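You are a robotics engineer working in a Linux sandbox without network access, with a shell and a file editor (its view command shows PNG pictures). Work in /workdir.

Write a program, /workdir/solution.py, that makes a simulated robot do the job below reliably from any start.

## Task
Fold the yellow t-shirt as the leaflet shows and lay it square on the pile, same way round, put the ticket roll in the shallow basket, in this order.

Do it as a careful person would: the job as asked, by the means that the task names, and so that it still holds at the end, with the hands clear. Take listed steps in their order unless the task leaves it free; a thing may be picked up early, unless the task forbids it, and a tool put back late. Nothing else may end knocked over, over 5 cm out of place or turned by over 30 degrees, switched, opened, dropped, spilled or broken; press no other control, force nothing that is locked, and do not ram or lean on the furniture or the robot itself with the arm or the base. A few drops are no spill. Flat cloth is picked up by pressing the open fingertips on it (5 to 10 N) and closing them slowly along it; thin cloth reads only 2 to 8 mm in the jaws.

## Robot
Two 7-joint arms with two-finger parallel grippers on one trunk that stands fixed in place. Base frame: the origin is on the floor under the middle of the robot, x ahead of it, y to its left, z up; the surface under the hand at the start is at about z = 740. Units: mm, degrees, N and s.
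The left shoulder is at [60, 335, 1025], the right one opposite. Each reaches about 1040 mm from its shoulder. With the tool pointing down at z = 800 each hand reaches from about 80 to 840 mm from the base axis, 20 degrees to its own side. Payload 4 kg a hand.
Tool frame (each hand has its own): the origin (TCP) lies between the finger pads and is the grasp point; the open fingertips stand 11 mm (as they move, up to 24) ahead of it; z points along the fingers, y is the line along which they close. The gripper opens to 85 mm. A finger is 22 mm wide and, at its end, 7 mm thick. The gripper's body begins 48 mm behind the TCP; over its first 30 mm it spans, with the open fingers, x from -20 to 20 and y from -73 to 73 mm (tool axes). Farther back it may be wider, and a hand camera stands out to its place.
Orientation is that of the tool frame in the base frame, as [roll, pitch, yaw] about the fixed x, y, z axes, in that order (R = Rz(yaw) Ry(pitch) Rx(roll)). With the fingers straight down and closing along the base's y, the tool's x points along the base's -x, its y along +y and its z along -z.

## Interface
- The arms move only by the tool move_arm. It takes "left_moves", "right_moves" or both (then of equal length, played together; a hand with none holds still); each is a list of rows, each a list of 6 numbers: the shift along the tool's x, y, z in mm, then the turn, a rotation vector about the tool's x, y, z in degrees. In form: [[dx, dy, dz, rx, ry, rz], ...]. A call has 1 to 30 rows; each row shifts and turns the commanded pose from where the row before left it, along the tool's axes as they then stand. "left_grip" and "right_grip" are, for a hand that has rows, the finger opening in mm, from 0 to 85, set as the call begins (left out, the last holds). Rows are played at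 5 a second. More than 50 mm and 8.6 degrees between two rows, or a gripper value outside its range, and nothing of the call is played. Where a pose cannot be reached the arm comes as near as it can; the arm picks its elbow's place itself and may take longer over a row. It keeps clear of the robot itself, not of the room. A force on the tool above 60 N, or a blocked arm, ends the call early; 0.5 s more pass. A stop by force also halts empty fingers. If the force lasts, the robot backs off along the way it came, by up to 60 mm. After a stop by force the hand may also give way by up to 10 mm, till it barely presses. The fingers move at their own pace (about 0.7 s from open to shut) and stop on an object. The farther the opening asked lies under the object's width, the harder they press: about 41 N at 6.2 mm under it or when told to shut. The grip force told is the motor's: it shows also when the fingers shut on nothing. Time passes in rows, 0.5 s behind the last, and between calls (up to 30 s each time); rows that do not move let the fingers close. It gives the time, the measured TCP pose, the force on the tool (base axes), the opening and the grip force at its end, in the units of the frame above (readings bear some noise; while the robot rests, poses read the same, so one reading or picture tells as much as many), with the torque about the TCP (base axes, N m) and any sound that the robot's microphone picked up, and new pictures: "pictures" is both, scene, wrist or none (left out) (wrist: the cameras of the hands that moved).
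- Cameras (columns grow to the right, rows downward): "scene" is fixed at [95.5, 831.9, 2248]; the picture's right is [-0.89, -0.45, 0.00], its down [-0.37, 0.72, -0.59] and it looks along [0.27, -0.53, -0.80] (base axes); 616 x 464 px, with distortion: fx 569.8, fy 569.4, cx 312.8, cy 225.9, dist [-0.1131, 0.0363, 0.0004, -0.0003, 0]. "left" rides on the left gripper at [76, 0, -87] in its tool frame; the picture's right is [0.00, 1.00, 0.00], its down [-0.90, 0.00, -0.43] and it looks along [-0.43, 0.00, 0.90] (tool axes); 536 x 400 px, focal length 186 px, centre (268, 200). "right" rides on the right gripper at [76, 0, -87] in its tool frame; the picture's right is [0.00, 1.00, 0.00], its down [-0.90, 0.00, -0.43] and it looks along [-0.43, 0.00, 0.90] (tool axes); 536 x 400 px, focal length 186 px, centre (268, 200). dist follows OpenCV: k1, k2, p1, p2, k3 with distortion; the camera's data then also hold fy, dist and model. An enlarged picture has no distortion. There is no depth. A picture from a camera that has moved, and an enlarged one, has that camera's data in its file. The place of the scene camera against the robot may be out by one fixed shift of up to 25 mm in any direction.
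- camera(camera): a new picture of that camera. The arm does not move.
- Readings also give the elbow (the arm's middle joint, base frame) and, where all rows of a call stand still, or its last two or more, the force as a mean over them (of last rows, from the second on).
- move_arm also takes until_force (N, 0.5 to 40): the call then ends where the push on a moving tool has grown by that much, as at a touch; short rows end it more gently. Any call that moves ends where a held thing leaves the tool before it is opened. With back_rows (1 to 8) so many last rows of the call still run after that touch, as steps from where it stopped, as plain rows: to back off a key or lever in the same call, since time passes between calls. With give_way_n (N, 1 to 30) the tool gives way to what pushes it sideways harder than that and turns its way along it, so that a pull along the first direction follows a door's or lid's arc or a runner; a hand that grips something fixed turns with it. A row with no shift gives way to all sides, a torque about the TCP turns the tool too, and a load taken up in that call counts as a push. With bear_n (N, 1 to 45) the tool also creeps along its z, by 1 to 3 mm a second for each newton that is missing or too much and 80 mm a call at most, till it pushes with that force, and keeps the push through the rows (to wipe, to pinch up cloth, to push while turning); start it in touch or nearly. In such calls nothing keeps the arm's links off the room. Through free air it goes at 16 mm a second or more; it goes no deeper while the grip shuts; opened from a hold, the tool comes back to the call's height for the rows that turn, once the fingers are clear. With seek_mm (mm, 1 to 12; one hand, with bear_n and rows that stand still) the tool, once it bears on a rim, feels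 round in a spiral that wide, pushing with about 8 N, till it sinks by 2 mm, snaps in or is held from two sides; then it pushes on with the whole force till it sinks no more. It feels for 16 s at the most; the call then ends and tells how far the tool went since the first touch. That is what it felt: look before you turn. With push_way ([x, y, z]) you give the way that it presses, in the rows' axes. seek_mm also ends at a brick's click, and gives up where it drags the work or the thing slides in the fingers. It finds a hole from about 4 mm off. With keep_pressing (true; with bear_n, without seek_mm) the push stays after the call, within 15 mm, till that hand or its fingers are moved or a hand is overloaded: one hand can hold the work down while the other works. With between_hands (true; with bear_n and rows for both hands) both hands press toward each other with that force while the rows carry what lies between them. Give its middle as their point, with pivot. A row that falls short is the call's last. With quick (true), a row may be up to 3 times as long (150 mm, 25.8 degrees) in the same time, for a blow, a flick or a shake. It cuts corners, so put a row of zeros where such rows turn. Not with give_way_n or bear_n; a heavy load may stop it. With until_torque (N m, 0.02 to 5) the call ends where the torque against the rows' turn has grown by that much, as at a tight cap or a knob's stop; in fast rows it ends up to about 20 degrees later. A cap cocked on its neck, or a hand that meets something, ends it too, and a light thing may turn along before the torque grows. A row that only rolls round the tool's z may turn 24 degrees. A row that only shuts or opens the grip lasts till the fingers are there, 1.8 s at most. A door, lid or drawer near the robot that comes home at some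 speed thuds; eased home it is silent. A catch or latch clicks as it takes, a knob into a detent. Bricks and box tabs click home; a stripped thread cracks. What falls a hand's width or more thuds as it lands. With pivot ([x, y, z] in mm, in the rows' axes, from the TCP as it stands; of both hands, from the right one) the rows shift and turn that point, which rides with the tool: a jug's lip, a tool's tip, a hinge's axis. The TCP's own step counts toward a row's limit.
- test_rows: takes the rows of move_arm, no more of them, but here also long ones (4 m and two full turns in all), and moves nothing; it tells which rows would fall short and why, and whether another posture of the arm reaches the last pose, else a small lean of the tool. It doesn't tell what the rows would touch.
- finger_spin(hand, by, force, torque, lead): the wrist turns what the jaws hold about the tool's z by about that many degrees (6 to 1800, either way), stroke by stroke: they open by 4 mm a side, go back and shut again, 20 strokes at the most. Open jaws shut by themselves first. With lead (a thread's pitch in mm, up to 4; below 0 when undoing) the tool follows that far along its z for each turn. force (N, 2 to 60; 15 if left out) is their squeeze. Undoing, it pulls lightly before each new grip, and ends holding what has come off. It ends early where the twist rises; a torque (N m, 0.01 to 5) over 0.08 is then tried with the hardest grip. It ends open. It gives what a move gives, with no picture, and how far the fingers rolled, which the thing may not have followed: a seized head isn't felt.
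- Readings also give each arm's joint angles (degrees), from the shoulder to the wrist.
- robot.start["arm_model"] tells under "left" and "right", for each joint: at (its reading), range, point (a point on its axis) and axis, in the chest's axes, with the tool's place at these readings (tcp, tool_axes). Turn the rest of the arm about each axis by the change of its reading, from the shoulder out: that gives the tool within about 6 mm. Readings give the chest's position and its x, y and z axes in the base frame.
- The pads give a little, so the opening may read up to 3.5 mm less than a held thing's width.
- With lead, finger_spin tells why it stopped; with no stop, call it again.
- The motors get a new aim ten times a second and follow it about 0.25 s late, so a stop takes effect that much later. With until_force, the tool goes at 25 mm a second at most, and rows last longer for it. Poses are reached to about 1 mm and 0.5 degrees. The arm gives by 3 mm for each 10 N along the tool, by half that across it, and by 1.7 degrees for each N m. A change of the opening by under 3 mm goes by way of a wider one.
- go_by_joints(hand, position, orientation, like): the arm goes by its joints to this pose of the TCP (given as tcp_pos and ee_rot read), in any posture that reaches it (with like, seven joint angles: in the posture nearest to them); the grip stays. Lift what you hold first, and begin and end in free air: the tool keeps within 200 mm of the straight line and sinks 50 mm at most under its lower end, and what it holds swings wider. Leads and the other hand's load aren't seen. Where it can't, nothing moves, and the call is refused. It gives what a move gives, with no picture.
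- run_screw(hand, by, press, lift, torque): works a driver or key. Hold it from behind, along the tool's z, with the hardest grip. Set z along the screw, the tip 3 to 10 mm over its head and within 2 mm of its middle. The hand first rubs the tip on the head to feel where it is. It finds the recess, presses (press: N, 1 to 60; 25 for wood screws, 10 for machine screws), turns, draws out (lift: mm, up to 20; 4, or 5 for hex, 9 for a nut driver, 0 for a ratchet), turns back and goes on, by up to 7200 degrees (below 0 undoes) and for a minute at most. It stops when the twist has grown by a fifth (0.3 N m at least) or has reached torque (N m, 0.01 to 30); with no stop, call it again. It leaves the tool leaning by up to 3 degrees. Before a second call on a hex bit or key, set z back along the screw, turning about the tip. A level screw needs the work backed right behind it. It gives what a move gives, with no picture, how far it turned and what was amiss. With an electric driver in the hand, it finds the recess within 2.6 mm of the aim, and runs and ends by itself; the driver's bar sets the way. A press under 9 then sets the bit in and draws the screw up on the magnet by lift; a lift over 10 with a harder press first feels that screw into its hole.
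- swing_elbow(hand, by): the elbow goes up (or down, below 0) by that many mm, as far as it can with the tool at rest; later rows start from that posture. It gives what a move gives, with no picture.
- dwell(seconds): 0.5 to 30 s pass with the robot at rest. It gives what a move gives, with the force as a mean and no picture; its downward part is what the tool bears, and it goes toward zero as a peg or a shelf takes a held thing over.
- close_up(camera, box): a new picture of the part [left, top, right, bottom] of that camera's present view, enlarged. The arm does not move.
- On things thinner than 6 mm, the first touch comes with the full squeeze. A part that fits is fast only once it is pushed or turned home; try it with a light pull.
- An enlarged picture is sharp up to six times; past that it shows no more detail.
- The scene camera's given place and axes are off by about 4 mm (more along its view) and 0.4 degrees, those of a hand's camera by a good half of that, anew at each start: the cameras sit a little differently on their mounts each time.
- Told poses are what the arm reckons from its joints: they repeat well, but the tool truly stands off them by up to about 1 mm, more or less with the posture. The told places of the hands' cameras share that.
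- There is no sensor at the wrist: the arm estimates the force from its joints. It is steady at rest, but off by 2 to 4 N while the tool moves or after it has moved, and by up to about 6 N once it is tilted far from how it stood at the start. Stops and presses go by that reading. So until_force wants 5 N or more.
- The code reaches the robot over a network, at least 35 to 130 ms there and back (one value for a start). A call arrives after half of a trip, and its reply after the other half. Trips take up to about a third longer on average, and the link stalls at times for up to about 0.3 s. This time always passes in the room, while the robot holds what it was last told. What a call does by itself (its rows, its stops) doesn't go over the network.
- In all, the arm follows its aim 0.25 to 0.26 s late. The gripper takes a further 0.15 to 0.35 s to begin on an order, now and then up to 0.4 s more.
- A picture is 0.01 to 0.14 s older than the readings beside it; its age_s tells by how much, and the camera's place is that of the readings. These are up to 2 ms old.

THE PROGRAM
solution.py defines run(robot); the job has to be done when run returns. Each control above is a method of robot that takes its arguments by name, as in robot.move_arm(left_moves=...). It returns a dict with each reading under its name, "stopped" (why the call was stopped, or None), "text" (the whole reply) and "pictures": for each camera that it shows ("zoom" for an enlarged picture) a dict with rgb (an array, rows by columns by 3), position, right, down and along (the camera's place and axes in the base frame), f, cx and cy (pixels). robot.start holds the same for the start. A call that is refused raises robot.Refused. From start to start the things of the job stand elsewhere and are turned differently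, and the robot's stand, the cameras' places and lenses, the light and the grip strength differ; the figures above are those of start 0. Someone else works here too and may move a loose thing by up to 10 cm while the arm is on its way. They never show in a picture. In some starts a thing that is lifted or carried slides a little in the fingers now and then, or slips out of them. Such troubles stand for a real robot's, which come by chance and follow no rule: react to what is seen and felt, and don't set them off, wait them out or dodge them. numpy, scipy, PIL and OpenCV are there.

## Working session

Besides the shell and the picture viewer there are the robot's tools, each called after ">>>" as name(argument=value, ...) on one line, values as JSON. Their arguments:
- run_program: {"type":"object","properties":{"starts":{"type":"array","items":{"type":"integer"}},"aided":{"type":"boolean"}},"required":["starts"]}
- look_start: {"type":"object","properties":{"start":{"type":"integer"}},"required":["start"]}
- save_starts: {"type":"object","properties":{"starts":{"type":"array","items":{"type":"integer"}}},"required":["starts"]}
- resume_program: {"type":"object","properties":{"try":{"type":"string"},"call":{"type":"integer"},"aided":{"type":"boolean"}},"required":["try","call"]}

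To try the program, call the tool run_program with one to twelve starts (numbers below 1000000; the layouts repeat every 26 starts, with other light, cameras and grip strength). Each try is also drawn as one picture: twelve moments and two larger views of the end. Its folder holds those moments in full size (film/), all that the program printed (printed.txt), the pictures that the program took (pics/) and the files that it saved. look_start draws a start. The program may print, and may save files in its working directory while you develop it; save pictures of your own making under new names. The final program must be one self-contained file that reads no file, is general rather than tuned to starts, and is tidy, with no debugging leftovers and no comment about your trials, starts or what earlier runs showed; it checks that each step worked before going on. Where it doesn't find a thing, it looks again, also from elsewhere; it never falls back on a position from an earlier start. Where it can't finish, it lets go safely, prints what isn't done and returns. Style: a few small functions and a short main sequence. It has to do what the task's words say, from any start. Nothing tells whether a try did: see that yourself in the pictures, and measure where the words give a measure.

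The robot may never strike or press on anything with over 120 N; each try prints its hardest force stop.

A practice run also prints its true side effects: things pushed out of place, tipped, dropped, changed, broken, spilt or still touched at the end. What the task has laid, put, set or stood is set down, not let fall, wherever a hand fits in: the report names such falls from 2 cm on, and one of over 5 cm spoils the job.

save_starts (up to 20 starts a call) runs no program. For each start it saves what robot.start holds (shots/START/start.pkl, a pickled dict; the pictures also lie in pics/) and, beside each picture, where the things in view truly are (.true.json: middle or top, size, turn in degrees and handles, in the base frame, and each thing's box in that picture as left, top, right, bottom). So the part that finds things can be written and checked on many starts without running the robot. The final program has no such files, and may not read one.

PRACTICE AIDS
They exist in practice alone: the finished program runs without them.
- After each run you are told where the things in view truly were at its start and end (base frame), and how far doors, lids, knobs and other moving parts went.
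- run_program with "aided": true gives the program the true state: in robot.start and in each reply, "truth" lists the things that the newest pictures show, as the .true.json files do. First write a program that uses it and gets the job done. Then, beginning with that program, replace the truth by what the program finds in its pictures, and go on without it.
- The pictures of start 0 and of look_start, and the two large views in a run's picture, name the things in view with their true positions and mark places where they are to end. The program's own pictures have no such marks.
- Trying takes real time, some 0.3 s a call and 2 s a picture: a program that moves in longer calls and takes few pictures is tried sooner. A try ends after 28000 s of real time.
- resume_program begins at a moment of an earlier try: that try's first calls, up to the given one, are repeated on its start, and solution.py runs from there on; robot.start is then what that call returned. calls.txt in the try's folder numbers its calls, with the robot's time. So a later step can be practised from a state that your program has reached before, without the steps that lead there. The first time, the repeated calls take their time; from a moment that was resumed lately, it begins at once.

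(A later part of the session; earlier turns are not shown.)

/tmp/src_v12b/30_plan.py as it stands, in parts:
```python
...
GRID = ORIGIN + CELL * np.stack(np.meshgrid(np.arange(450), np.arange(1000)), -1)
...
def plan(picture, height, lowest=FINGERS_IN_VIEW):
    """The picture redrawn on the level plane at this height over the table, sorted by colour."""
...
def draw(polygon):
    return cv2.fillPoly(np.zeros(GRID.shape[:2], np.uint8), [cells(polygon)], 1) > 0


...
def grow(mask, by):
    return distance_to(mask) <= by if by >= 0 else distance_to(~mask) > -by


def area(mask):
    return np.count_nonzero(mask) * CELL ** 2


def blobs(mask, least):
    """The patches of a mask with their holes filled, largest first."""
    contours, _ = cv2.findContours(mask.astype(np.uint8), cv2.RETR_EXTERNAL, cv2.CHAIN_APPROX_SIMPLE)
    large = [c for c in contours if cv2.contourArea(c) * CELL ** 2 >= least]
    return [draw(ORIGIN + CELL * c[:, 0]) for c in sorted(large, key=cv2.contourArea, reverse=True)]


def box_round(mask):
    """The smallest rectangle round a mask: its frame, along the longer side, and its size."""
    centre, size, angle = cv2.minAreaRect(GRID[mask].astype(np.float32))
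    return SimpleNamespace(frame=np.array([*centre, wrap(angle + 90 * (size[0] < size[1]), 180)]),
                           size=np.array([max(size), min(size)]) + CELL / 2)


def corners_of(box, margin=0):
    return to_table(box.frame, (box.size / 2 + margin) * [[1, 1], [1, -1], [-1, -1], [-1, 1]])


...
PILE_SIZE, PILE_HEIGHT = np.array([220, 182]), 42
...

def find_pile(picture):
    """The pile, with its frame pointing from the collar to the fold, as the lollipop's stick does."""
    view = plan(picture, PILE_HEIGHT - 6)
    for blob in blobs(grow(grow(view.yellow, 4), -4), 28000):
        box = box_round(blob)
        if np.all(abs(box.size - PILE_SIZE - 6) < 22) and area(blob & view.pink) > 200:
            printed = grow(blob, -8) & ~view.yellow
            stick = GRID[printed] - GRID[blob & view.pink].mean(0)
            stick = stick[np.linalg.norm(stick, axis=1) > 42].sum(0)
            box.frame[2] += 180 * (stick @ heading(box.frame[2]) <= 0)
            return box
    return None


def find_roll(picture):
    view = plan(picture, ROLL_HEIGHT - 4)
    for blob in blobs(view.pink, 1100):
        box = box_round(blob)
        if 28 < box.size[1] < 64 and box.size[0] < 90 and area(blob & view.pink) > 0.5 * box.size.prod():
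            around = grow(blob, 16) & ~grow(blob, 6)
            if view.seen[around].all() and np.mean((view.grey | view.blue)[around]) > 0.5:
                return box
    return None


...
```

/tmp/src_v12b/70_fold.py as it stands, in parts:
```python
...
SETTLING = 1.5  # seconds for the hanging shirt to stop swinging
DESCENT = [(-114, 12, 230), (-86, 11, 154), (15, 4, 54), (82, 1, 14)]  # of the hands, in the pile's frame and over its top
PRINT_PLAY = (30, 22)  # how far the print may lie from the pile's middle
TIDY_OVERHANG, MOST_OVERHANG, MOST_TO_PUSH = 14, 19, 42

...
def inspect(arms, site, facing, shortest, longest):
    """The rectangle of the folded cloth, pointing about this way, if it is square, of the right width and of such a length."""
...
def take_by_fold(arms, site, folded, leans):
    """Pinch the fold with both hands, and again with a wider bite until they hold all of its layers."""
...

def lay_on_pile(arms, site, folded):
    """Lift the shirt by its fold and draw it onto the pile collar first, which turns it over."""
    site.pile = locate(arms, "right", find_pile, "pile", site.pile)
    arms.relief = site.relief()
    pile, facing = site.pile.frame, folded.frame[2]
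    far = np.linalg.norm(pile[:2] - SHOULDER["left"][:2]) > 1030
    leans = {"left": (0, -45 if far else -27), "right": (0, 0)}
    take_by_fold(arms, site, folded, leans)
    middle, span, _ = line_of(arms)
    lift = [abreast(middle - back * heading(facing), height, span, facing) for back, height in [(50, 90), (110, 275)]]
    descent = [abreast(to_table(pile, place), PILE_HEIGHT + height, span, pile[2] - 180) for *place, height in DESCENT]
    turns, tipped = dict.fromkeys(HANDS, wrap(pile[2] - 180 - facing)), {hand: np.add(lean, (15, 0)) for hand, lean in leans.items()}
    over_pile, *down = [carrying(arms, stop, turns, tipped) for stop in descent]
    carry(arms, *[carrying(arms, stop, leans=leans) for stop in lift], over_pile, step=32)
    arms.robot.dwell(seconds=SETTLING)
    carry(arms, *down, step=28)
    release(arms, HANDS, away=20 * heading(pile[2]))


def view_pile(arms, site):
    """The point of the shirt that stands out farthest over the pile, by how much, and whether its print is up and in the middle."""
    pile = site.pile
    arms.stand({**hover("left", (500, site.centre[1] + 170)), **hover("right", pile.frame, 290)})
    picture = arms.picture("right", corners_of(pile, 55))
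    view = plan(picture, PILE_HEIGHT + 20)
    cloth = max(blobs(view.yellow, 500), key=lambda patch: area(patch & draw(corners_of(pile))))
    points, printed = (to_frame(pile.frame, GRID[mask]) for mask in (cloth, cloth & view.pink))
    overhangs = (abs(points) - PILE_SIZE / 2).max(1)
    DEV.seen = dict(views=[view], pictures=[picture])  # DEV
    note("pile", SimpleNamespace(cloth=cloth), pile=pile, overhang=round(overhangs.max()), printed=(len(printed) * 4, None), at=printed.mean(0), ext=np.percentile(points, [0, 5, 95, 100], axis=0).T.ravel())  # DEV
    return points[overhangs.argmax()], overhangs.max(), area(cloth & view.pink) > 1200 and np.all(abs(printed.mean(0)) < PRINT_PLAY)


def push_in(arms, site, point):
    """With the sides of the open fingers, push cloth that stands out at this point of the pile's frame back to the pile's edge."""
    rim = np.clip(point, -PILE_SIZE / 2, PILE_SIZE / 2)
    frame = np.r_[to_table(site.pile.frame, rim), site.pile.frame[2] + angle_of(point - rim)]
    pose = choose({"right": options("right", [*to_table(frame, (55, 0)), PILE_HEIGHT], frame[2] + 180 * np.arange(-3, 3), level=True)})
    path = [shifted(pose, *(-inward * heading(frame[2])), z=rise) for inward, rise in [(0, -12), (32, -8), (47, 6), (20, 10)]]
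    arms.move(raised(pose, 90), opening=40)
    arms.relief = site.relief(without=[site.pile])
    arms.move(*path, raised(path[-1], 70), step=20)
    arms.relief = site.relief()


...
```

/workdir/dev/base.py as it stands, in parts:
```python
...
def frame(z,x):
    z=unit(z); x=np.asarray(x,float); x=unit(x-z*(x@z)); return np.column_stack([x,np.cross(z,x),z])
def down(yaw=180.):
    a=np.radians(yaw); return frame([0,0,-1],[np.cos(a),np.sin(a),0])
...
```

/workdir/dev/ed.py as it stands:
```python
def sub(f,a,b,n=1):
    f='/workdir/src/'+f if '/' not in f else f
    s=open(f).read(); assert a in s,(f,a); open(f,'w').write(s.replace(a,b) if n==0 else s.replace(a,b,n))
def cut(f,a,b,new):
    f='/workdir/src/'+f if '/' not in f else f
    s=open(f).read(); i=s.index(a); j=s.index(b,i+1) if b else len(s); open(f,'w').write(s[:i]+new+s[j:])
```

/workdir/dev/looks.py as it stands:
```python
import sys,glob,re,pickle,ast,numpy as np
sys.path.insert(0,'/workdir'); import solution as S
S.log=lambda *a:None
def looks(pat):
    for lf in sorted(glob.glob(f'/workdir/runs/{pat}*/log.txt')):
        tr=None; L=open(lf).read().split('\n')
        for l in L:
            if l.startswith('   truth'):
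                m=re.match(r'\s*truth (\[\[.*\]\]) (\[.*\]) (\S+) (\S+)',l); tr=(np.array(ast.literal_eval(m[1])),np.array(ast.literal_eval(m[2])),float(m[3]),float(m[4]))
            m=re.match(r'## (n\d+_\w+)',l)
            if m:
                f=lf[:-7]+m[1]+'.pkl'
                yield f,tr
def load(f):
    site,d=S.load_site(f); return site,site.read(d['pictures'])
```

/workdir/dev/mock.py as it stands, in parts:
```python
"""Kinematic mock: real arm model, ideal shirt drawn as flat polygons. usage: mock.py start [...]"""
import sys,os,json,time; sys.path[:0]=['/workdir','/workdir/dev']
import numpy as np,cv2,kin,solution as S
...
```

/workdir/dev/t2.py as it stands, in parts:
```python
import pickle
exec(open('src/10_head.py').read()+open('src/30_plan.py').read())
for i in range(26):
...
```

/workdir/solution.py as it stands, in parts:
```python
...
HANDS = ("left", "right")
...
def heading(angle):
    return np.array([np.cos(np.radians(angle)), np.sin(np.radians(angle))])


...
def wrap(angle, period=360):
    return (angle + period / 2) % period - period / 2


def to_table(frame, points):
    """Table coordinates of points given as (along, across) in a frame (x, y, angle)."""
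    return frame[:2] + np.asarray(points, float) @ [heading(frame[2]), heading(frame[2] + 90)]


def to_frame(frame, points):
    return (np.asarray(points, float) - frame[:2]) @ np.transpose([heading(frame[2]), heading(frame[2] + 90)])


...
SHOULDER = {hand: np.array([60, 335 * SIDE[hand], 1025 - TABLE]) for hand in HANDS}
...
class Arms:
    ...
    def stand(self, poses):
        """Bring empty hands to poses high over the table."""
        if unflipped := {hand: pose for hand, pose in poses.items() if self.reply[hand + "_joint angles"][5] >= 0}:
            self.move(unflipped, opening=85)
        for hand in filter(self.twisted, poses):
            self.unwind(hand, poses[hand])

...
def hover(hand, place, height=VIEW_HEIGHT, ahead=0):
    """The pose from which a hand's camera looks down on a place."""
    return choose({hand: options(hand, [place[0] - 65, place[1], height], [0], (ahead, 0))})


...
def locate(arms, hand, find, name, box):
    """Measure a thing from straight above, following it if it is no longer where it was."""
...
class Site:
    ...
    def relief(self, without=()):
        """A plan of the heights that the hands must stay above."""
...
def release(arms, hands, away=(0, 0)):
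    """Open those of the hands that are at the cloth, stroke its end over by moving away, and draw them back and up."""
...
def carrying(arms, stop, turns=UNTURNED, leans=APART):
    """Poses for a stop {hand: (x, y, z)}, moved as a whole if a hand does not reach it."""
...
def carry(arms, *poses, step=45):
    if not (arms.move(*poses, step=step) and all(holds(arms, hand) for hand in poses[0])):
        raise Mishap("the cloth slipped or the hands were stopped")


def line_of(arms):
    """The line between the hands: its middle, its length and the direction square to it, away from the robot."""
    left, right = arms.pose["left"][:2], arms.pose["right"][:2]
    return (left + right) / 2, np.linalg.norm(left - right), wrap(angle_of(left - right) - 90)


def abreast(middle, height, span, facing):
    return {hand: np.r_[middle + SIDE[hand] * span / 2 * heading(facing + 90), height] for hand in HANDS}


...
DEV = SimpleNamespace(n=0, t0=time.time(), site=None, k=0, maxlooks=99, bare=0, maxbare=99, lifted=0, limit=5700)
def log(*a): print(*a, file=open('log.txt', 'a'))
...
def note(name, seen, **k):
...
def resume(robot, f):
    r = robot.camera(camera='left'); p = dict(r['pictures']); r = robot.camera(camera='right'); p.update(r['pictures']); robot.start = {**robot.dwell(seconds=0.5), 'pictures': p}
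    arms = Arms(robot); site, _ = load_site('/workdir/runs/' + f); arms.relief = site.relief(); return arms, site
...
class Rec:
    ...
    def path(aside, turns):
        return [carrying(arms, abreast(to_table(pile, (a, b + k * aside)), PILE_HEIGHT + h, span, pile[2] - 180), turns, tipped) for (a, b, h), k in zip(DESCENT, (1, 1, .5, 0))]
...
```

View /workdir/pics/m.png

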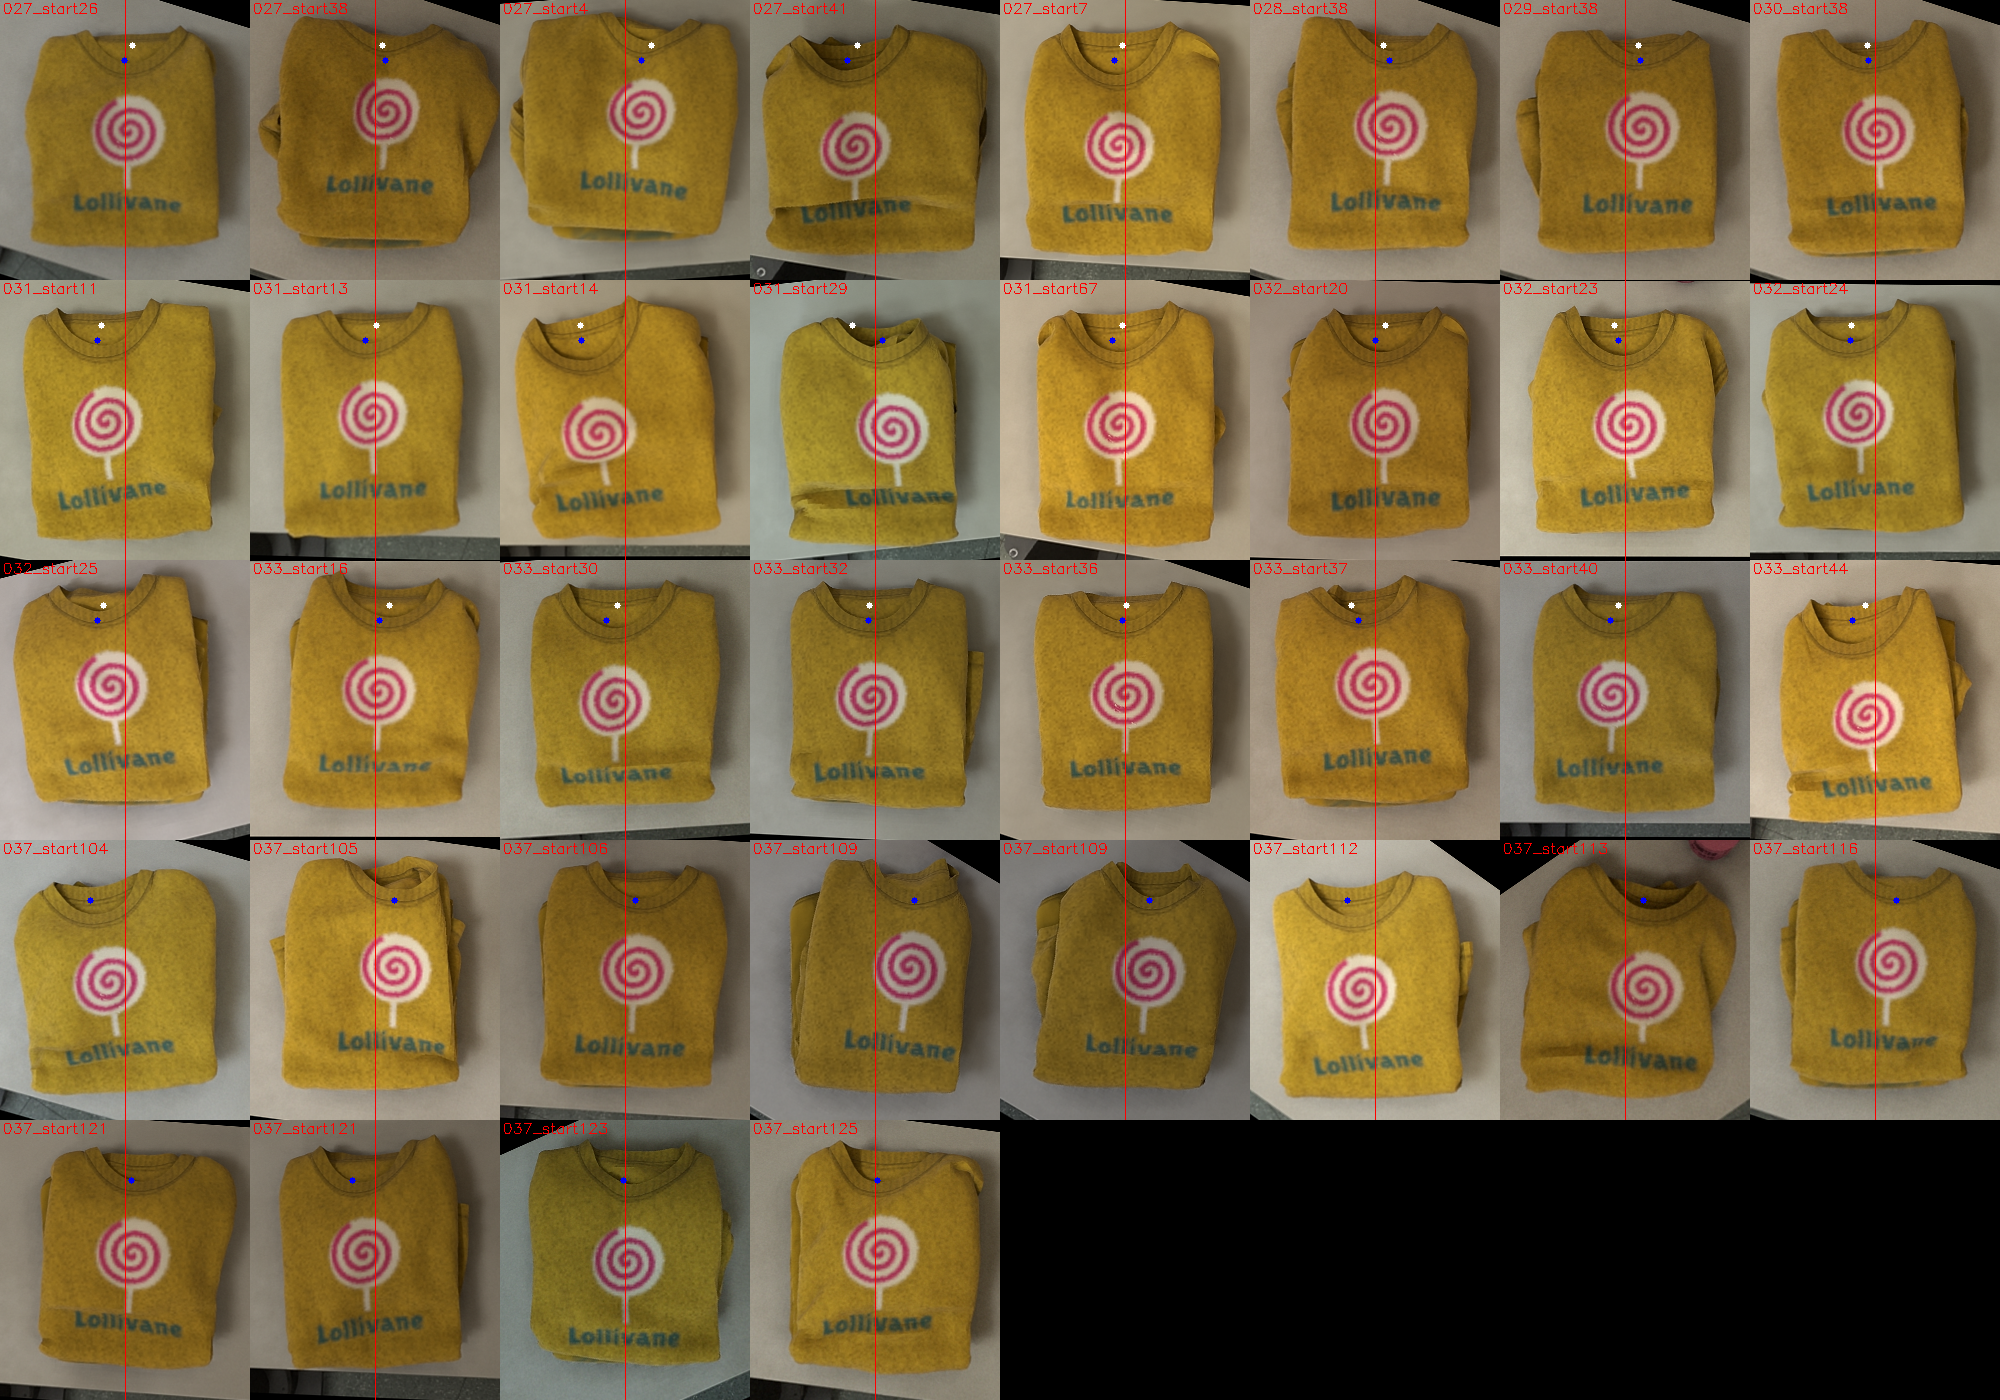

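```bash
cd /workdir && cat > /tmp/e2.py <<'EOF'
import sys; sys.path.insert(0,'/workdir/dev')
from ed import *
cut('30_plan.py','def find_pile(picture):','def find_roll','''def find_print(view, cloth):
    """The middle of the lollipop printed on a shirt, and the step from there to its stick and lettering."""
    sweet = GRID[cloth & view.pink].mean(0)
    marks = GRID[grow(cloth, -8) & ~view.yellow] - sweet
    marks = marks[np.linalg.norm(marks, axis=1) > 42]
    return sweet, marks.sum(0) / max(len(marks), 1)


def find_pile(picture):
    """The pile, with its frame pointing from the collar to the fold, as the lollipop's stick does."""
    view = plan(picture, PILE_HEIGHT - 6)
    for blob in blobs(grow(grow(view.yellow, 4), -4), 28000):
        box = box_round(blob)
        if np.all(abs(box.size - PILE_SIZE - 6) < 22) and area(blob & view.pink) > 200:
            box.frame[2] += 180 * (find_print(view, blob)[1] @ heading(box.frame[2]) <= 0)
            return box
    return None


''')
cut('70_fold.py','DESCENT = ','TIDY_OVERHANG','''DESCENT = [(-114, 1.0, 230), (-86, 0.92, 154), (15, 0.35, 54), (82, 0.1, 14)]  # along the pile, share of the aim aside, height
FIRST_AIM, PRINT_PLAY = 12, 11  # across the pile
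COLLAR_PLACE, COLLAR_PLAY = (-75, 0), 26  # in the pile's frame
''')
cut('70_fold.py','def lay_on_pile','def view_pile','''def print_aside(arms, pile):
    """How far the print lies to one side of the pile's middle, as the left hand sees it while it holds the fold."""
    pink = plan(arms.picture("left"), PILE_HEIGHT + 30, lowest=1).pink & draw(corners_of(pile, -25))
    log("## aside", area(pink), area(pink) and to_frame(pile.frame, GRID[pink]).mean(0))  # DEV
    return to_frame(pile.frame, GRID[pink])[:, 1].mean() if area(pink) > 1200 else 0


def draw_onto_pile(arms, pile, way_up, span, leans):
    """Lay the hanging shirt down collar first; if it comes to lie askew, lift it and lay it again with a better aim."""
    aim, facing = FIRST_AIM, pile.frame[2] - 180
    aim += getattr(DEV, "aim", 0)  # DEV
    for _ in range(2):
        turns = dict.fromkeys(HANDS, wrap(facing - line_of(arms)[2]))
        stops = [abreast(to_table(pile.frame, (along, share * aim)), PILE_HEIGHT + height, span, facing) for along, share, height in DESCENT]
        over_pile, *down = [carrying(arms, stop, turns, leans) for stop in stops]
        carry(arms, *way_up, over_pile, step=32)
        arms.robot.dwell(seconds=SETTLING)
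        carry(arms, *down, step=28)
        if abs(aside := print_aside(arms, pile)) < PRINT_PLAY:
            break
        aim, way_up = aim - np.clip(aside, -28, 28), down[1::-1]


def lay_on_pile(arms, site, folded):
    """Lift the shirt by its fold and draw it onto the pile, which turns it over."""
    site.pile = locate(arms, "right", find_pile, "pile", site.pile)
    arms.relief = site.relief()
    far = np.linalg.norm(site.pile.frame[:2] - SHOULDER["left"][:2]) > 1030
    leans = {"left": (0, -45 if far else -27), "right": (0, 0)}
    take_by_fold(arms, site, folded, leans)
    (middle, span, _), facing = line_of(arms), folded.frame[2]
    way_up = [carrying(arms, abreast(middle - back * heading(facing), height, span, facing), leans=leans)
              for back, height in [(50, 90), (110, 275)]]
    draw_onto_pile(arms, site.pile, way_up, span, {hand: np.add(lean, (15, 0)) for hand, lean in leans.items()})
    release(arms, HANDS, away=20 * heading(site.pile.frame[2]))


''')
cut('70_fold.py','def view_pile','def push_in','''def view_pile(arms, site):
    """The point of the shirt that stands out farthest over the pile, by how much, and whether its collar is up and in the middle."""
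    pile = site.pile
    arms.stand({**hover("left", (500, site.centre[1] + 170)), **hover("right", pile.frame, 290)})
    picture = arms.picture("right", corners_of(pile, 55))
    view = plan(picture, PILE_HEIGHT + 20)
    cloth = max(blobs(view.yellow, 500), key=lambda patch: area(patch & draw(corners_of(pile))))
    if area(cloth & view.pink) < 1200:
        return None, np.inf, False
    sweet, stick = find_print(view, cloth)
    points, collar = to_frame(pile.frame, GRID[cloth]), to_frame(pile.frame, sweet - stick)
    overhangs = (abs(points) - PILE_SIZE / 2).max(1)
    DEV.seen = dict(views=[view], pictures=[picture])  # DEV
    note("pile", SimpleNamespace(cloth=cloth), pile=pile, overhang=round(overhangs.max()), collar=collar, at=to_frame(pile.frame, sweet), ext=np.percentile(points, [0, 5, 95, 100], axis=0).T.ravel())  # DEV
    return points[overhangs.argmax()], overhangs.max(), abs(collar - COLLAR_PLACE).max() < COLLAR_PLAY


''')
EOF
python3 /tmp/e2.py
cat > exp.py <<'EOF'

def experiment(robot):
    arms, site = resume(robot, '037_start112/n111_box.pkl')
    DEV.aim = -10
    lay_on_pile(arms, site, inspect(arms, site, 0, 150, 300))
    view_pile(arms, site)
EOF
./build.sh exp.py
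cat > /tmp/t.py <<'EOF'
import glob,pickle,sys; sys.path.insert(0,'/workdir')
from solution import *
out=[]
for f in sorted(glob.glob('/workdir/runs/03*/n*_pile.pkl')):
    d=pickle.load(open(f,'rb')); pile=d['site']['pile']; view=plan(d['pictures'][0],PILE_HEIGHT+20); cloth=max(blobs(view.yellow,500),key=lambda patch: area(patch&draw(corners_of(pile))))
    a,b=find_print(view,cloth); out.append(f[14:-9].replace('_start',':')+str(np.round(to_frame(pile.frame,a-b)).astype(int)))
print(*out)
EOF
python3 /tmp/t.py
```

```text
030:38/n056[-78  -7] 030:38/n060[-78  -6] 030:38/n064[-78  -7] 031:11/n107[-67 -27] 031:13/n100[-75 -10] 031:14/n109[-51 -44] 031:14/n113[-51 -41] 031:14/n117[-52 -41] 031:14/n121[-52 -40] 031:14/n125[-52 -41] 031:29/n113[-54   8] 031:29/n117[-54   8] 031:29/n121[-55   8] 031:29/n125[-55   6] 031:29/n129[-55   7] 031:67/n105[-65 -12] 031:67/n109[-65 -13] 031:67/n113[-65 -12] 031:67/n117[-65 -13] 031:67/n121[-66 -13] 032:20/n116[-66   0] 032:23/n122[-61  -6] 032:24/n113[-76 -24] 032:24/n117[-76 -21] 032:24/n121[-76 -21] 032:25/n118[-85 -28] 032:25/n122[-85 -24] 032:25/n126[-84 -22] 033:16/n117[-80   5] 033:16/n121[-80   5] 033:30/n210[-67 -19] 033:32/n134[-74  -6] 033:32/n138[-74  -7] 033:36/n122[-73  -3] 033:37/n123[-82 -17] 033:40/n147[-75 -15] 033:44/n105[-49 -23] 037:104/n127[-63 -34] 037:104/n131[-62 -32] 037:104/n135[-63 -32] 037:105/n171[-82  19] 037:106/n111[-81  11] 037:109/n130[-85  40] 037:109/n280[-80  25] 037:109/n284[-79  20] 037:109/n288[-79  21] 037:112/n125[-58 -27] 037:113/n123[-58  19] 037:113/n127[-60  17] 037:113/n131[-59  16] 037:116/n141[-88  22] 037:121/n124[-72   7] 037:121/n128[-72   6] 037:121/n287[-75 -23] 037:123/n111[-71  -2] 037:123/n115[-71  -1] 037:125/n116[-72   1] 037:125/n120[-72   1] 038:112/n036[-56 -23]
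```

>>> resume_program(try="037_start112", call=111)

```text
start 112: the program ran to its end; ended at 246 s after 21 calls; force stops 0; side effects: none; picture: runs/039_start112/film.png
truly, at the start (base frame, mm): yellow t-shirt middle [550.0, 226.0, 782.0], its own corners (two of the hem, then the upper outer ends) [[532.0, 192.0, 746.0], [542.0, 250.0, 745.0], [525.0, 311.0, 745.0], [598.0, 175.0, 745.0]], the middle of its top edge [540.0, 271.0, 796.0], 18% lying open; ticket roll middle [705.0, -381.0, 755.0], turned -57.0 degrees; shallow basket middle [540.0, 227.0, 770.0], turned -89.0 degrees; raffle lollipop carton middle [780.0, 325.0, 890.0], turned -92.0 degrees; folded yellow t-shirt middle [481.0, -388.0, 771.0], turned -55.0 degrees; folded yellow t-shirt middle [485.0, -382.0, 750.0], turned -57.0 degrees; raffle lollipop carton middle [780.0, 325.0, 790.0], turned -88.0 degrees
truly, at the end (base frame, mm): yellow t-shirt middle [462.0, -399.0, 798.0], its own corners (two of the hem, then the upper outer ends) [[486.0, -322.0, 796.0], [509.0, -403.0, 791.0], [546.0, -374.0, 799.0], [450.0, -339.0, 803.0]], the middle of its top edge [546.0, -317.0, 783.0], 28% lying open; ticket roll middle [705.0, -381.0, 755.0], turned -57.0 degrees; folded yellow t-shirt middle [475.0, -390.0, 771.0], turned -53.0 degrees; folded yellow t-shirt middle [479.0, -384.0, 750.0], turned -56.0 degrees; shallow basket middle [540.0, 227.0, 770.0], turned -89.0 degrees
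```

```bash
cd /workdir; ./lg 039_start112 1 60 230; python3 dev/rv.py 2 420 150 038_112:pile 039_112:pile
```

```text
4 [4|218] look>stand l[464 81 1149][0 3 0] F[1 0 1] w85.2 r[464 -260 1149][0 3 0] F[-1 0 0] w84.9 
## n007_box area 37100.0 {'box': (([416.6,-92.3,1.7]),([206.6,178.4])),'bulge': 11,'dent': 7}
8 [8|220.2] locate>stand r[415 -390 1054][0 0 0] F[0 -1 0] w84.9 
10 [14|224.2] pinch>press l[502 -14 792][-88 1 -33] F[1 0 0] w41.9 r[507 -154 790][-88 0 0] F[-1 0 -1] w42.5 
11 [20|225.1] pinch>press l[502 -14 772][-88 1 -33] F[1 -1 4] w41.9 r[508 -154 770][-88 0 0] F[-2 -1 3] w42.8 
12 [25|225.9] pinch>press l[502 -14 771][-88 1 -33] F[0 -1 5] w42.5 r[508 -154 769][-88 0 0] F[-1 -2 4] w42.8 
13 [38|227.5] pinch>grip l[502 -15 773][-89 1 -33] F[0 -1 7] w8.7 r[508 -153 772][-88 0 0] F[-2 -1 9] w7.1 
14 [81|233.6] draw_onto_pile>carry l[530 -261 1033][-54 15 -33] F[0 1 -2] w8.4 r[606 -375 1038][-54 15 0] F[-2 -1 -2] w6.8 
16 [127|239.4] draw_onto_pile>carry l[372 -378 823][-54 15 -33] F[3 1 2] w8.4 r[448 -493 822][-54 15 0] F[-2 1 -1] w6.8 GUARD 3
## aside 1984.0 [12.2 -7. ]
18 [140|241.1] release>grip l[373 -378 824][-53 15 -33] F[1 0 0] w36.3 r[448 -492 825][-54 15 -1] F[-1 0 -1] w36.0 
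19 [148|243.2] lay_on_pile>release l[355 -377 919][-53 15 -33] F[1 2 0] w36.3 r[424 -504 925][-54 15 -1] F[-1 0 -1] w36.0 
20 [150|246.2] view_pile>stand l[435 81 1115][0 0 -1] F[2 -1 0] w85.2 r[417 -392 1055][0 0 0] F[0 -2 0] w84.9 
## n021_pile area 38260.0 {'pile': (([481.5,-391.4,216.9]),([218.6,179.4])),'overhang': 12,'collar': ([-53.6,-19.4]),'at': ([12.2,-12.6]),'ext': ([-108. ,-85.2,106. ,122. ,-100. ,-83.6,77.2,90. ])}
```

View /workdir/pics/m.png

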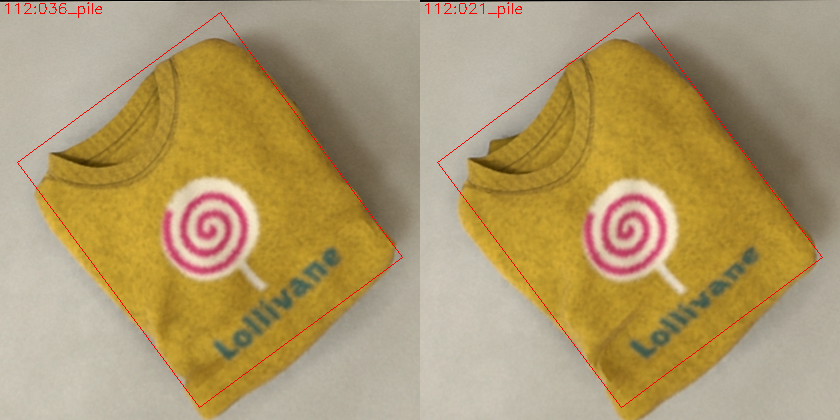

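```bash
cd /workdir && python3 - <<'EOF'
import sys; sys.path.insert(0,'/workdir/dev')
from ed import *
sub('70_fold.py','PILE_HEIGHT + 30, lowest=1','PILE_HEIGHT + 35, lowest=1')
EOF
sed -i 's/DEV.aim = -10/DEV.aim = -22/' exp.py; ./build.sh exp.py
```

```text
(no output)
```

>>> resume_program(try="037_start112", call=111)

```text
start 112: the program ran to its end; ended at 247 s after 21 calls; force stops 0; side effects: none; picture: runs/040_start112/film.png
truly, at the start (base frame, mm): yellow t-shirt middle [550.0, 226.0, 782.0], its own corners (two of the hem, then the upper outer ends) [[532.0, 192.0, 746.0], [542.0, 250.0, 745.0], [525.0, 311.0, 745.0], [598.0, 175.0, 745.0]], the middle of its top edge [540.0, 271.0, 796.0], 18% lying open; ticket roll middle [705.0, -381.0, 755.0], turned -57.0 degrees; shallow basket middle [540.0, 227.0, 770.0], turned -89.0 degrees; raffle lollipop carton middle [780.0, 325.0, 890.0], turned -92.0 degrees; folded yellow t-shirt middle [481.0, -388.0, 771.0], turned -55.0 degrees; folded yellow t-shirt middle [485.0, -382.0, 750.0], turned -57.0 degrees; raffle lollipop carton middle [780.0, 325.0, 790.0], turned -88.0 degrees
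truly, at the end (base frame, mm): yellow t-shirt middle [464.0, -390.0, 797.0], its own corners (two of the hem, then the upper outer ends) [[484.0, -306.0, 792.0], [521.0, -387.0, 792.0], [538.0, -380.0, 800.0], [461.0, -326.0, 807.0]], the middle of its top edge [553.0, -314.0, 783.0], 28% lying open; ticket roll middle [705.0, -381.0, 755.0], turned -57.0 degrees; folded yellow t-shirt middle [478.0, -390.0, 771.0], turned -54.0 degrees; folded yellow t-shirt middle [482.0, -384.0, 750.0], turned -57.0 degrees; shallow basket middle [540.0, 227.0, 770.0], turned -89.0 degrees
```

```bash
cd /workdir; ./lg 040_start112 13 60 230; python3 dev/rv.py 3 420 150 038_112:pile 039_112:pile 040_112:pile
```

```text
13 [46|227.9] pinch>grip l[502 -14 773][-88 1 -34] F[0 -1 6] w8.1 r[508 -151 772][-88 0 0] F[-2 0 9] w7.1 
14 [99|234.1] draw_onto_pile>carry l[523 -250 1034][-54 15 -33] F[1 2 -2] w6.8 r[598 -364 1037][-54 15 0] F[-2 -1 -1] w6.8 
16 [143|239.2] draw_onto_pile>carry l[372 -374 823][-54 15 -33] F[4 2 2] w6.8 r[446 -488 822][-54 15 0] F[0 1 0] w6.8 GUARD 3
## aside 1996.0 [4.7 -7.5]
18 [164|241.6] release>grip l[371 -375 823][-54 15 -33] F[1 2 0] w36.0 r[446 -488 825][-54 15 0] F[-2 0 0] w36.0 
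19 [173|243.1] lay_on_pile>release l[355 -372 919][-54 15 -33]  w36.0 r[422 -500 926][-54 15 0] F[-2 0 -2] w36.0 
20 [176|246.9] view_pile>stand l[435 81 1114][0 0 0] F[1 0 1] w85.2 r[416 -389 1055][0 0 0] F[-1 0 -1] w85.2 
## n021_pile area 38504.0 {'pile': (([481.3,-389.2,216.6]),([218.4,179.7])),'overhang': 13,'collar': ([-56.6,-22.6]),'at': ([10.6,-13.4]),'ext': ([-111.9,-88.5,102.9,116.4,-104.4,-86.9,74.4,87.1])}
```

View /workdir/pics/m.png

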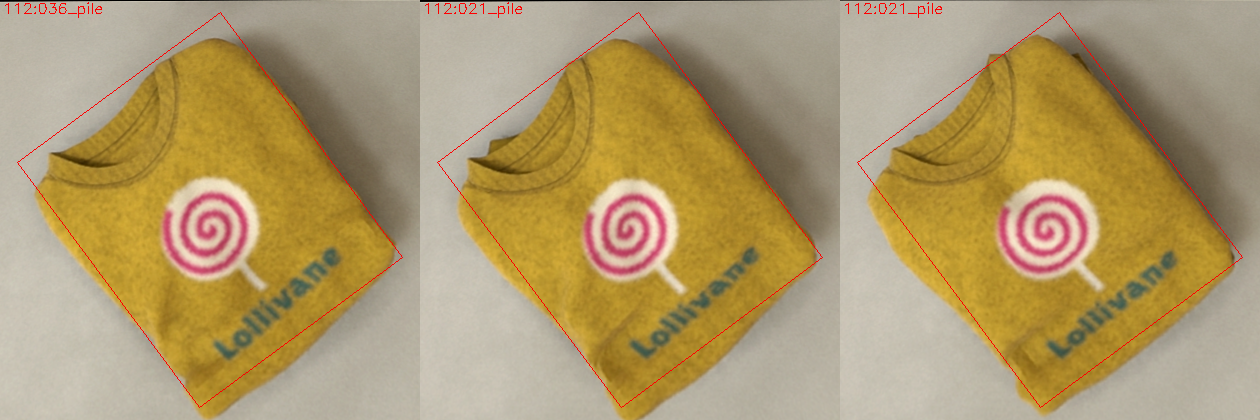

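```bash
cd /workdir && python3 - <<'EOF'
import sys; sys.path.insert(0,'/workdir/dev')
from ed import *
sub('70_fold.py','PILE_HEIGHT + 35, lowest=1','PILE_HEIGHT + 38, lowest=1')
cut('70_fold.py','DESCENT = ','COLLAR_PLACE','''DESCENT = [(-114, 10, 230), (-86, 10, 154), (15, 5, 54), (82, 2, 14)]  # of the hands, in the pile's frame and over its top
PRINT_PLAY = 8  # how far the print may lie to one side at the first laying
''')
cut('70_fold.py','def draw_onto_pile','def lay_on_pile','''def draw_onto_pile(arms, pile, way_up, span, leans):
    """Lay the hanging shirt down collar first; if it comes to lie askew, lift it and lay it again turned the other way."""
    aim = pile.frame
    for _ in range(2):
        turns = dict.fromkeys(HANDS, wrap(aim[2] - 180 - line_of(arms)[2]))
        stops = [abreast(to_table(aim, place), PILE_HEIGHT + height, span, aim[2] - 180) for *place, height in DESCENT]
        over_pile, *down = [carrying(arms, stop, turns, leans) for stop in stops]
        carry(arms, *way_up, over_pile, step=32)
        arms.robot.dwell(seconds=SETTLING)
        carry(arms, *down, step=28)
        aside = np.clip(print_aside(arms, pile), -22, 22)
        aside = aside if _ else getattr(DEV, "aside", aside)  # DEV
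        if abs(aside) < PRINT_PLAY:
            break
        aim, way_up = np.r_[to_table(aim, (0, -0.7 * aside)), aim[2] + 0.32 * aside], down[1::-1]


''')
EOF
sed -i 's/DEV.aim = -22/DEV.aside = -15/' exp.py; ./build.sh exp.py
```

```text
(no output)
```

>>> resume_program(try="037_start112", call=111)

```text
start 112: the program ran to its end; ended at 256 s after 26 calls; force stops 0; side effects: none; picture: runs/041_start112/film.png
truly, at the start (base frame, mm): yellow t-shirt middle [550.0, 226.0, 782.0], its own corners (two of the hem, then the upper outer ends) [[532.0, 192.0, 746.0], [542.0, 250.0, 745.0], [525.0, 311.0, 745.0], [598.0, 175.0, 745.0]], the middle of its top edge [540.0, 271.0, 796.0], 18% lying open; ticket roll middle [705.0, -381.0, 755.0], turned -57.0 degrees; shallow basket middle [540.0, 227.0, 770.0], turned -89.0 degrees; raffle lollipop carton middle [780.0, 325.0, 890.0], turned -92.0 degrees; folded yellow t-shirt middle [481.0, -388.0, 771.0], turned -55.0 degrees; folded yellow t-shirt middle [485.0, -382.0, 750.0], turned -57.0 degrees; raffle lollipop carton middle [780.0, 325.0, 790.0], turned -88.0 degrees
truly, at the end (base frame, mm): yellow t-shirt middle [474.0, -401.0, 797.0], its own corners (two of the hem, then the upper outer ends) [[508.0, -321.0, 787.0], [545.0, -408.0, 789.0], [543.0, -383.0, 803.0], [488.0, -355.0, 794.0]], the middle of its top edge [570.0, -332.0, 783.0], 29% lying open; ticket roll middle [705.0, -381.0, 755.0], turned -57.0 degrees; shirt basket top [540.0, 227.0, 744.0], turned -89.0 degrees; folded yellow t-shirt middle [481.0, -388.0, 771.0], turned -55.0 degrees; folded yellow t-shirt middle [485.0, -382.0, 750.0], turned -57.0 degrees; shallow basket middle [540.0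, 227.0, 770.0], turned -89.0 degrees
```

```bash
cd /workdir; ./lg 041_start112 13 60 230; python3 dev/rv.py 3 420 150 039_112:pile 040_112:pile 041_112:pile
```

```text
13 [34|226.9] pinch>press l[502 -14 771][-88 1 -33] F[0 -2 8] w42.5 r[508 -153 769][-88 0 0] F[-2 -2 6] w43.1 
14 [55|229.2] pinch>grip l[502 -15 772][-88 1 -33] F[0 0 8] w8.4 r[508 -152 771][-88 0 0] F[-3 0 10] w7.1 
15 [105|235.4] draw_onto_pile>carry l[538 -268 1036][-56 15 -27] F[0 2 -2] w7.1 r[610 -386 1037][-56 15 6] F[-1 0 -2] w6.8 
17 [147|240.4] draw_onto_pile>carry l[372 -374 822][-56 15 -27] F[1 0 2] w7.1 r[444 -492 822][-56 15 6]  w6.8 GUARD 1
## aside 1952.0 [-0.4 -3.2]
19 [187|244.8] draw_onto_pile>carry l[551 -283 1036][-60 15 -27] F[3 1 -1] w7.1 r[616 -406 1036][-60 15 6] F[-2 0 -1] w6.8 
21 [225|249.9] draw_onto_pile>carry l[378 -375 821][-60 15 -27] F[2 0 2] w7.1 r[442 -497 822][-60 15 6] F[-1 0 0] w6.8 GUARD 1
## aside 1960.0 [-2.9 5.7]
23 [239|251.5] release>grip l[377 -375 820][-60 15 -28]  w36.0 r[442 -498 826][-60 15 6] F[-1 0 -1] w36.0 
24 [246|252.9] lay_on_pile>release l[359 -374 917][-60 15 -27] F[1 0 -1] w36.0 r[417 -512 926][-60 15 6] F[-1 0 -1] w36.0 
25 [249|256.2] view_pile>stand l[434 82 1116][0 0 0] F[0 1 0] w85.2 r[416 -389 1056][0 0 0] F[0 0 -1] w85.2 
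## n026_pile area 38932.0 {'pile': (([479.8,-388.5,214.7]),([216.7,181.2])),'overhang': 17,'collar': ([-55.6,-6.1]),'at': ([9.2,-1.5]),'ext': ([-110. ,-91.3,98. ,114.7,-86.1,-74.4,90.5,107.7])}
```

View /workdir/pics/m.png

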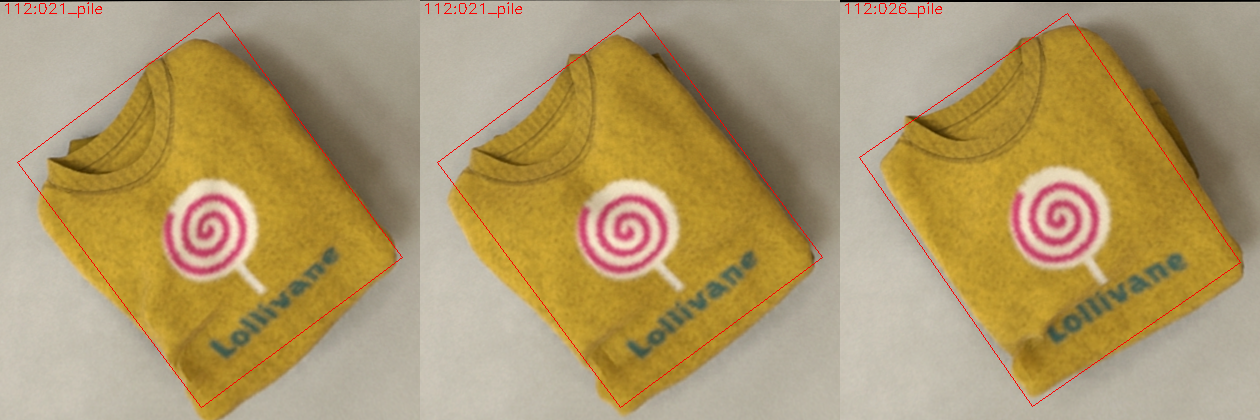

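```bash
cd /workdir && python3 - <<'EOF'
import sys; sys.path.insert(0,'/workdir/dev')
from ed import *
sub('70_fold.py','PRINT_PLAY = 8 ','PRINT_PLAY = 9 ')
sub('70_fold.py','(-75, 0), 26','(-72, 0), 27')
sub('70_fold.py','''        aside = aside if _ else getattr(DEV, "aside", aside)  # DEV\n''','')
sub('70_fold.py','DESCENT = [(-114, 10, 230), (-86, 10, 154), (15, 5, 54), (82, 2, 14)]','DESCENT = [(-114, 9, 230), (-86, 9, 154), (15, 4, 54), (82, 0, 14)]')
EOF
echo > exp.py; ./build.sh; ./mockall.sh
```

```text
9 calls 164 time 258 gap 36 @ 117 [] spread [ 282.  -191.8  -12. ] cpu 20
12 calls 163 time 256 gap 12 @ 94 [] spread [ 398. -190.    0.] cpu 23
15 calls 162 time 250 gap 37 @ 140 [] spread [190.  249.7  -4. ] cpu 21
17 calls 155 time 245 gap 3 @ 78 [] spread [262.  45.   0.] cpu 22
18 calls 158 time 251 gap 39 @ 130 [] spread [ 276.  -180.2    0. ] cpu 28
19 calls 155 time 237 gap -1 @ 91 [] spread [286.  18.  16.] cpu 25
21 calls 152 time 234 gap 17 @ 78 [] spread [232.   14.8   0. ] cpu 26
0 calls 157 time 246 gap 11 @ 86 [] spread [ 210.  -144.9   -4. ] cpu 20
1 calls 155 time 242 gap -2 @ 92 [] spread [294.    4.8   4. ] cpu 20
3 calls 155 time 243 gap 9 @ 89 [] spread [280.  -40.7   8. ] cpu 19
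4 calls 160 time 253 gap -6 @ 78 [] spread [382.  -22.7   0. ] cpu 22
5 calls 160 time 256 gap -11 @ 47 [] spread [ 338.  -243.1    0. ] cpu 24
6 calls 162 time 249 gap -3 @ 82 [] spread [388. -15.   8.] cpu 26
7 calls 156 time 250 gap 10 @ 89 [] spread [ 292.  -185.8   12. ] cpu 29
8 calls 154 time 241 gap 15 @ 88 [] spread [280.  -87.7   0. ] cpu 22
```

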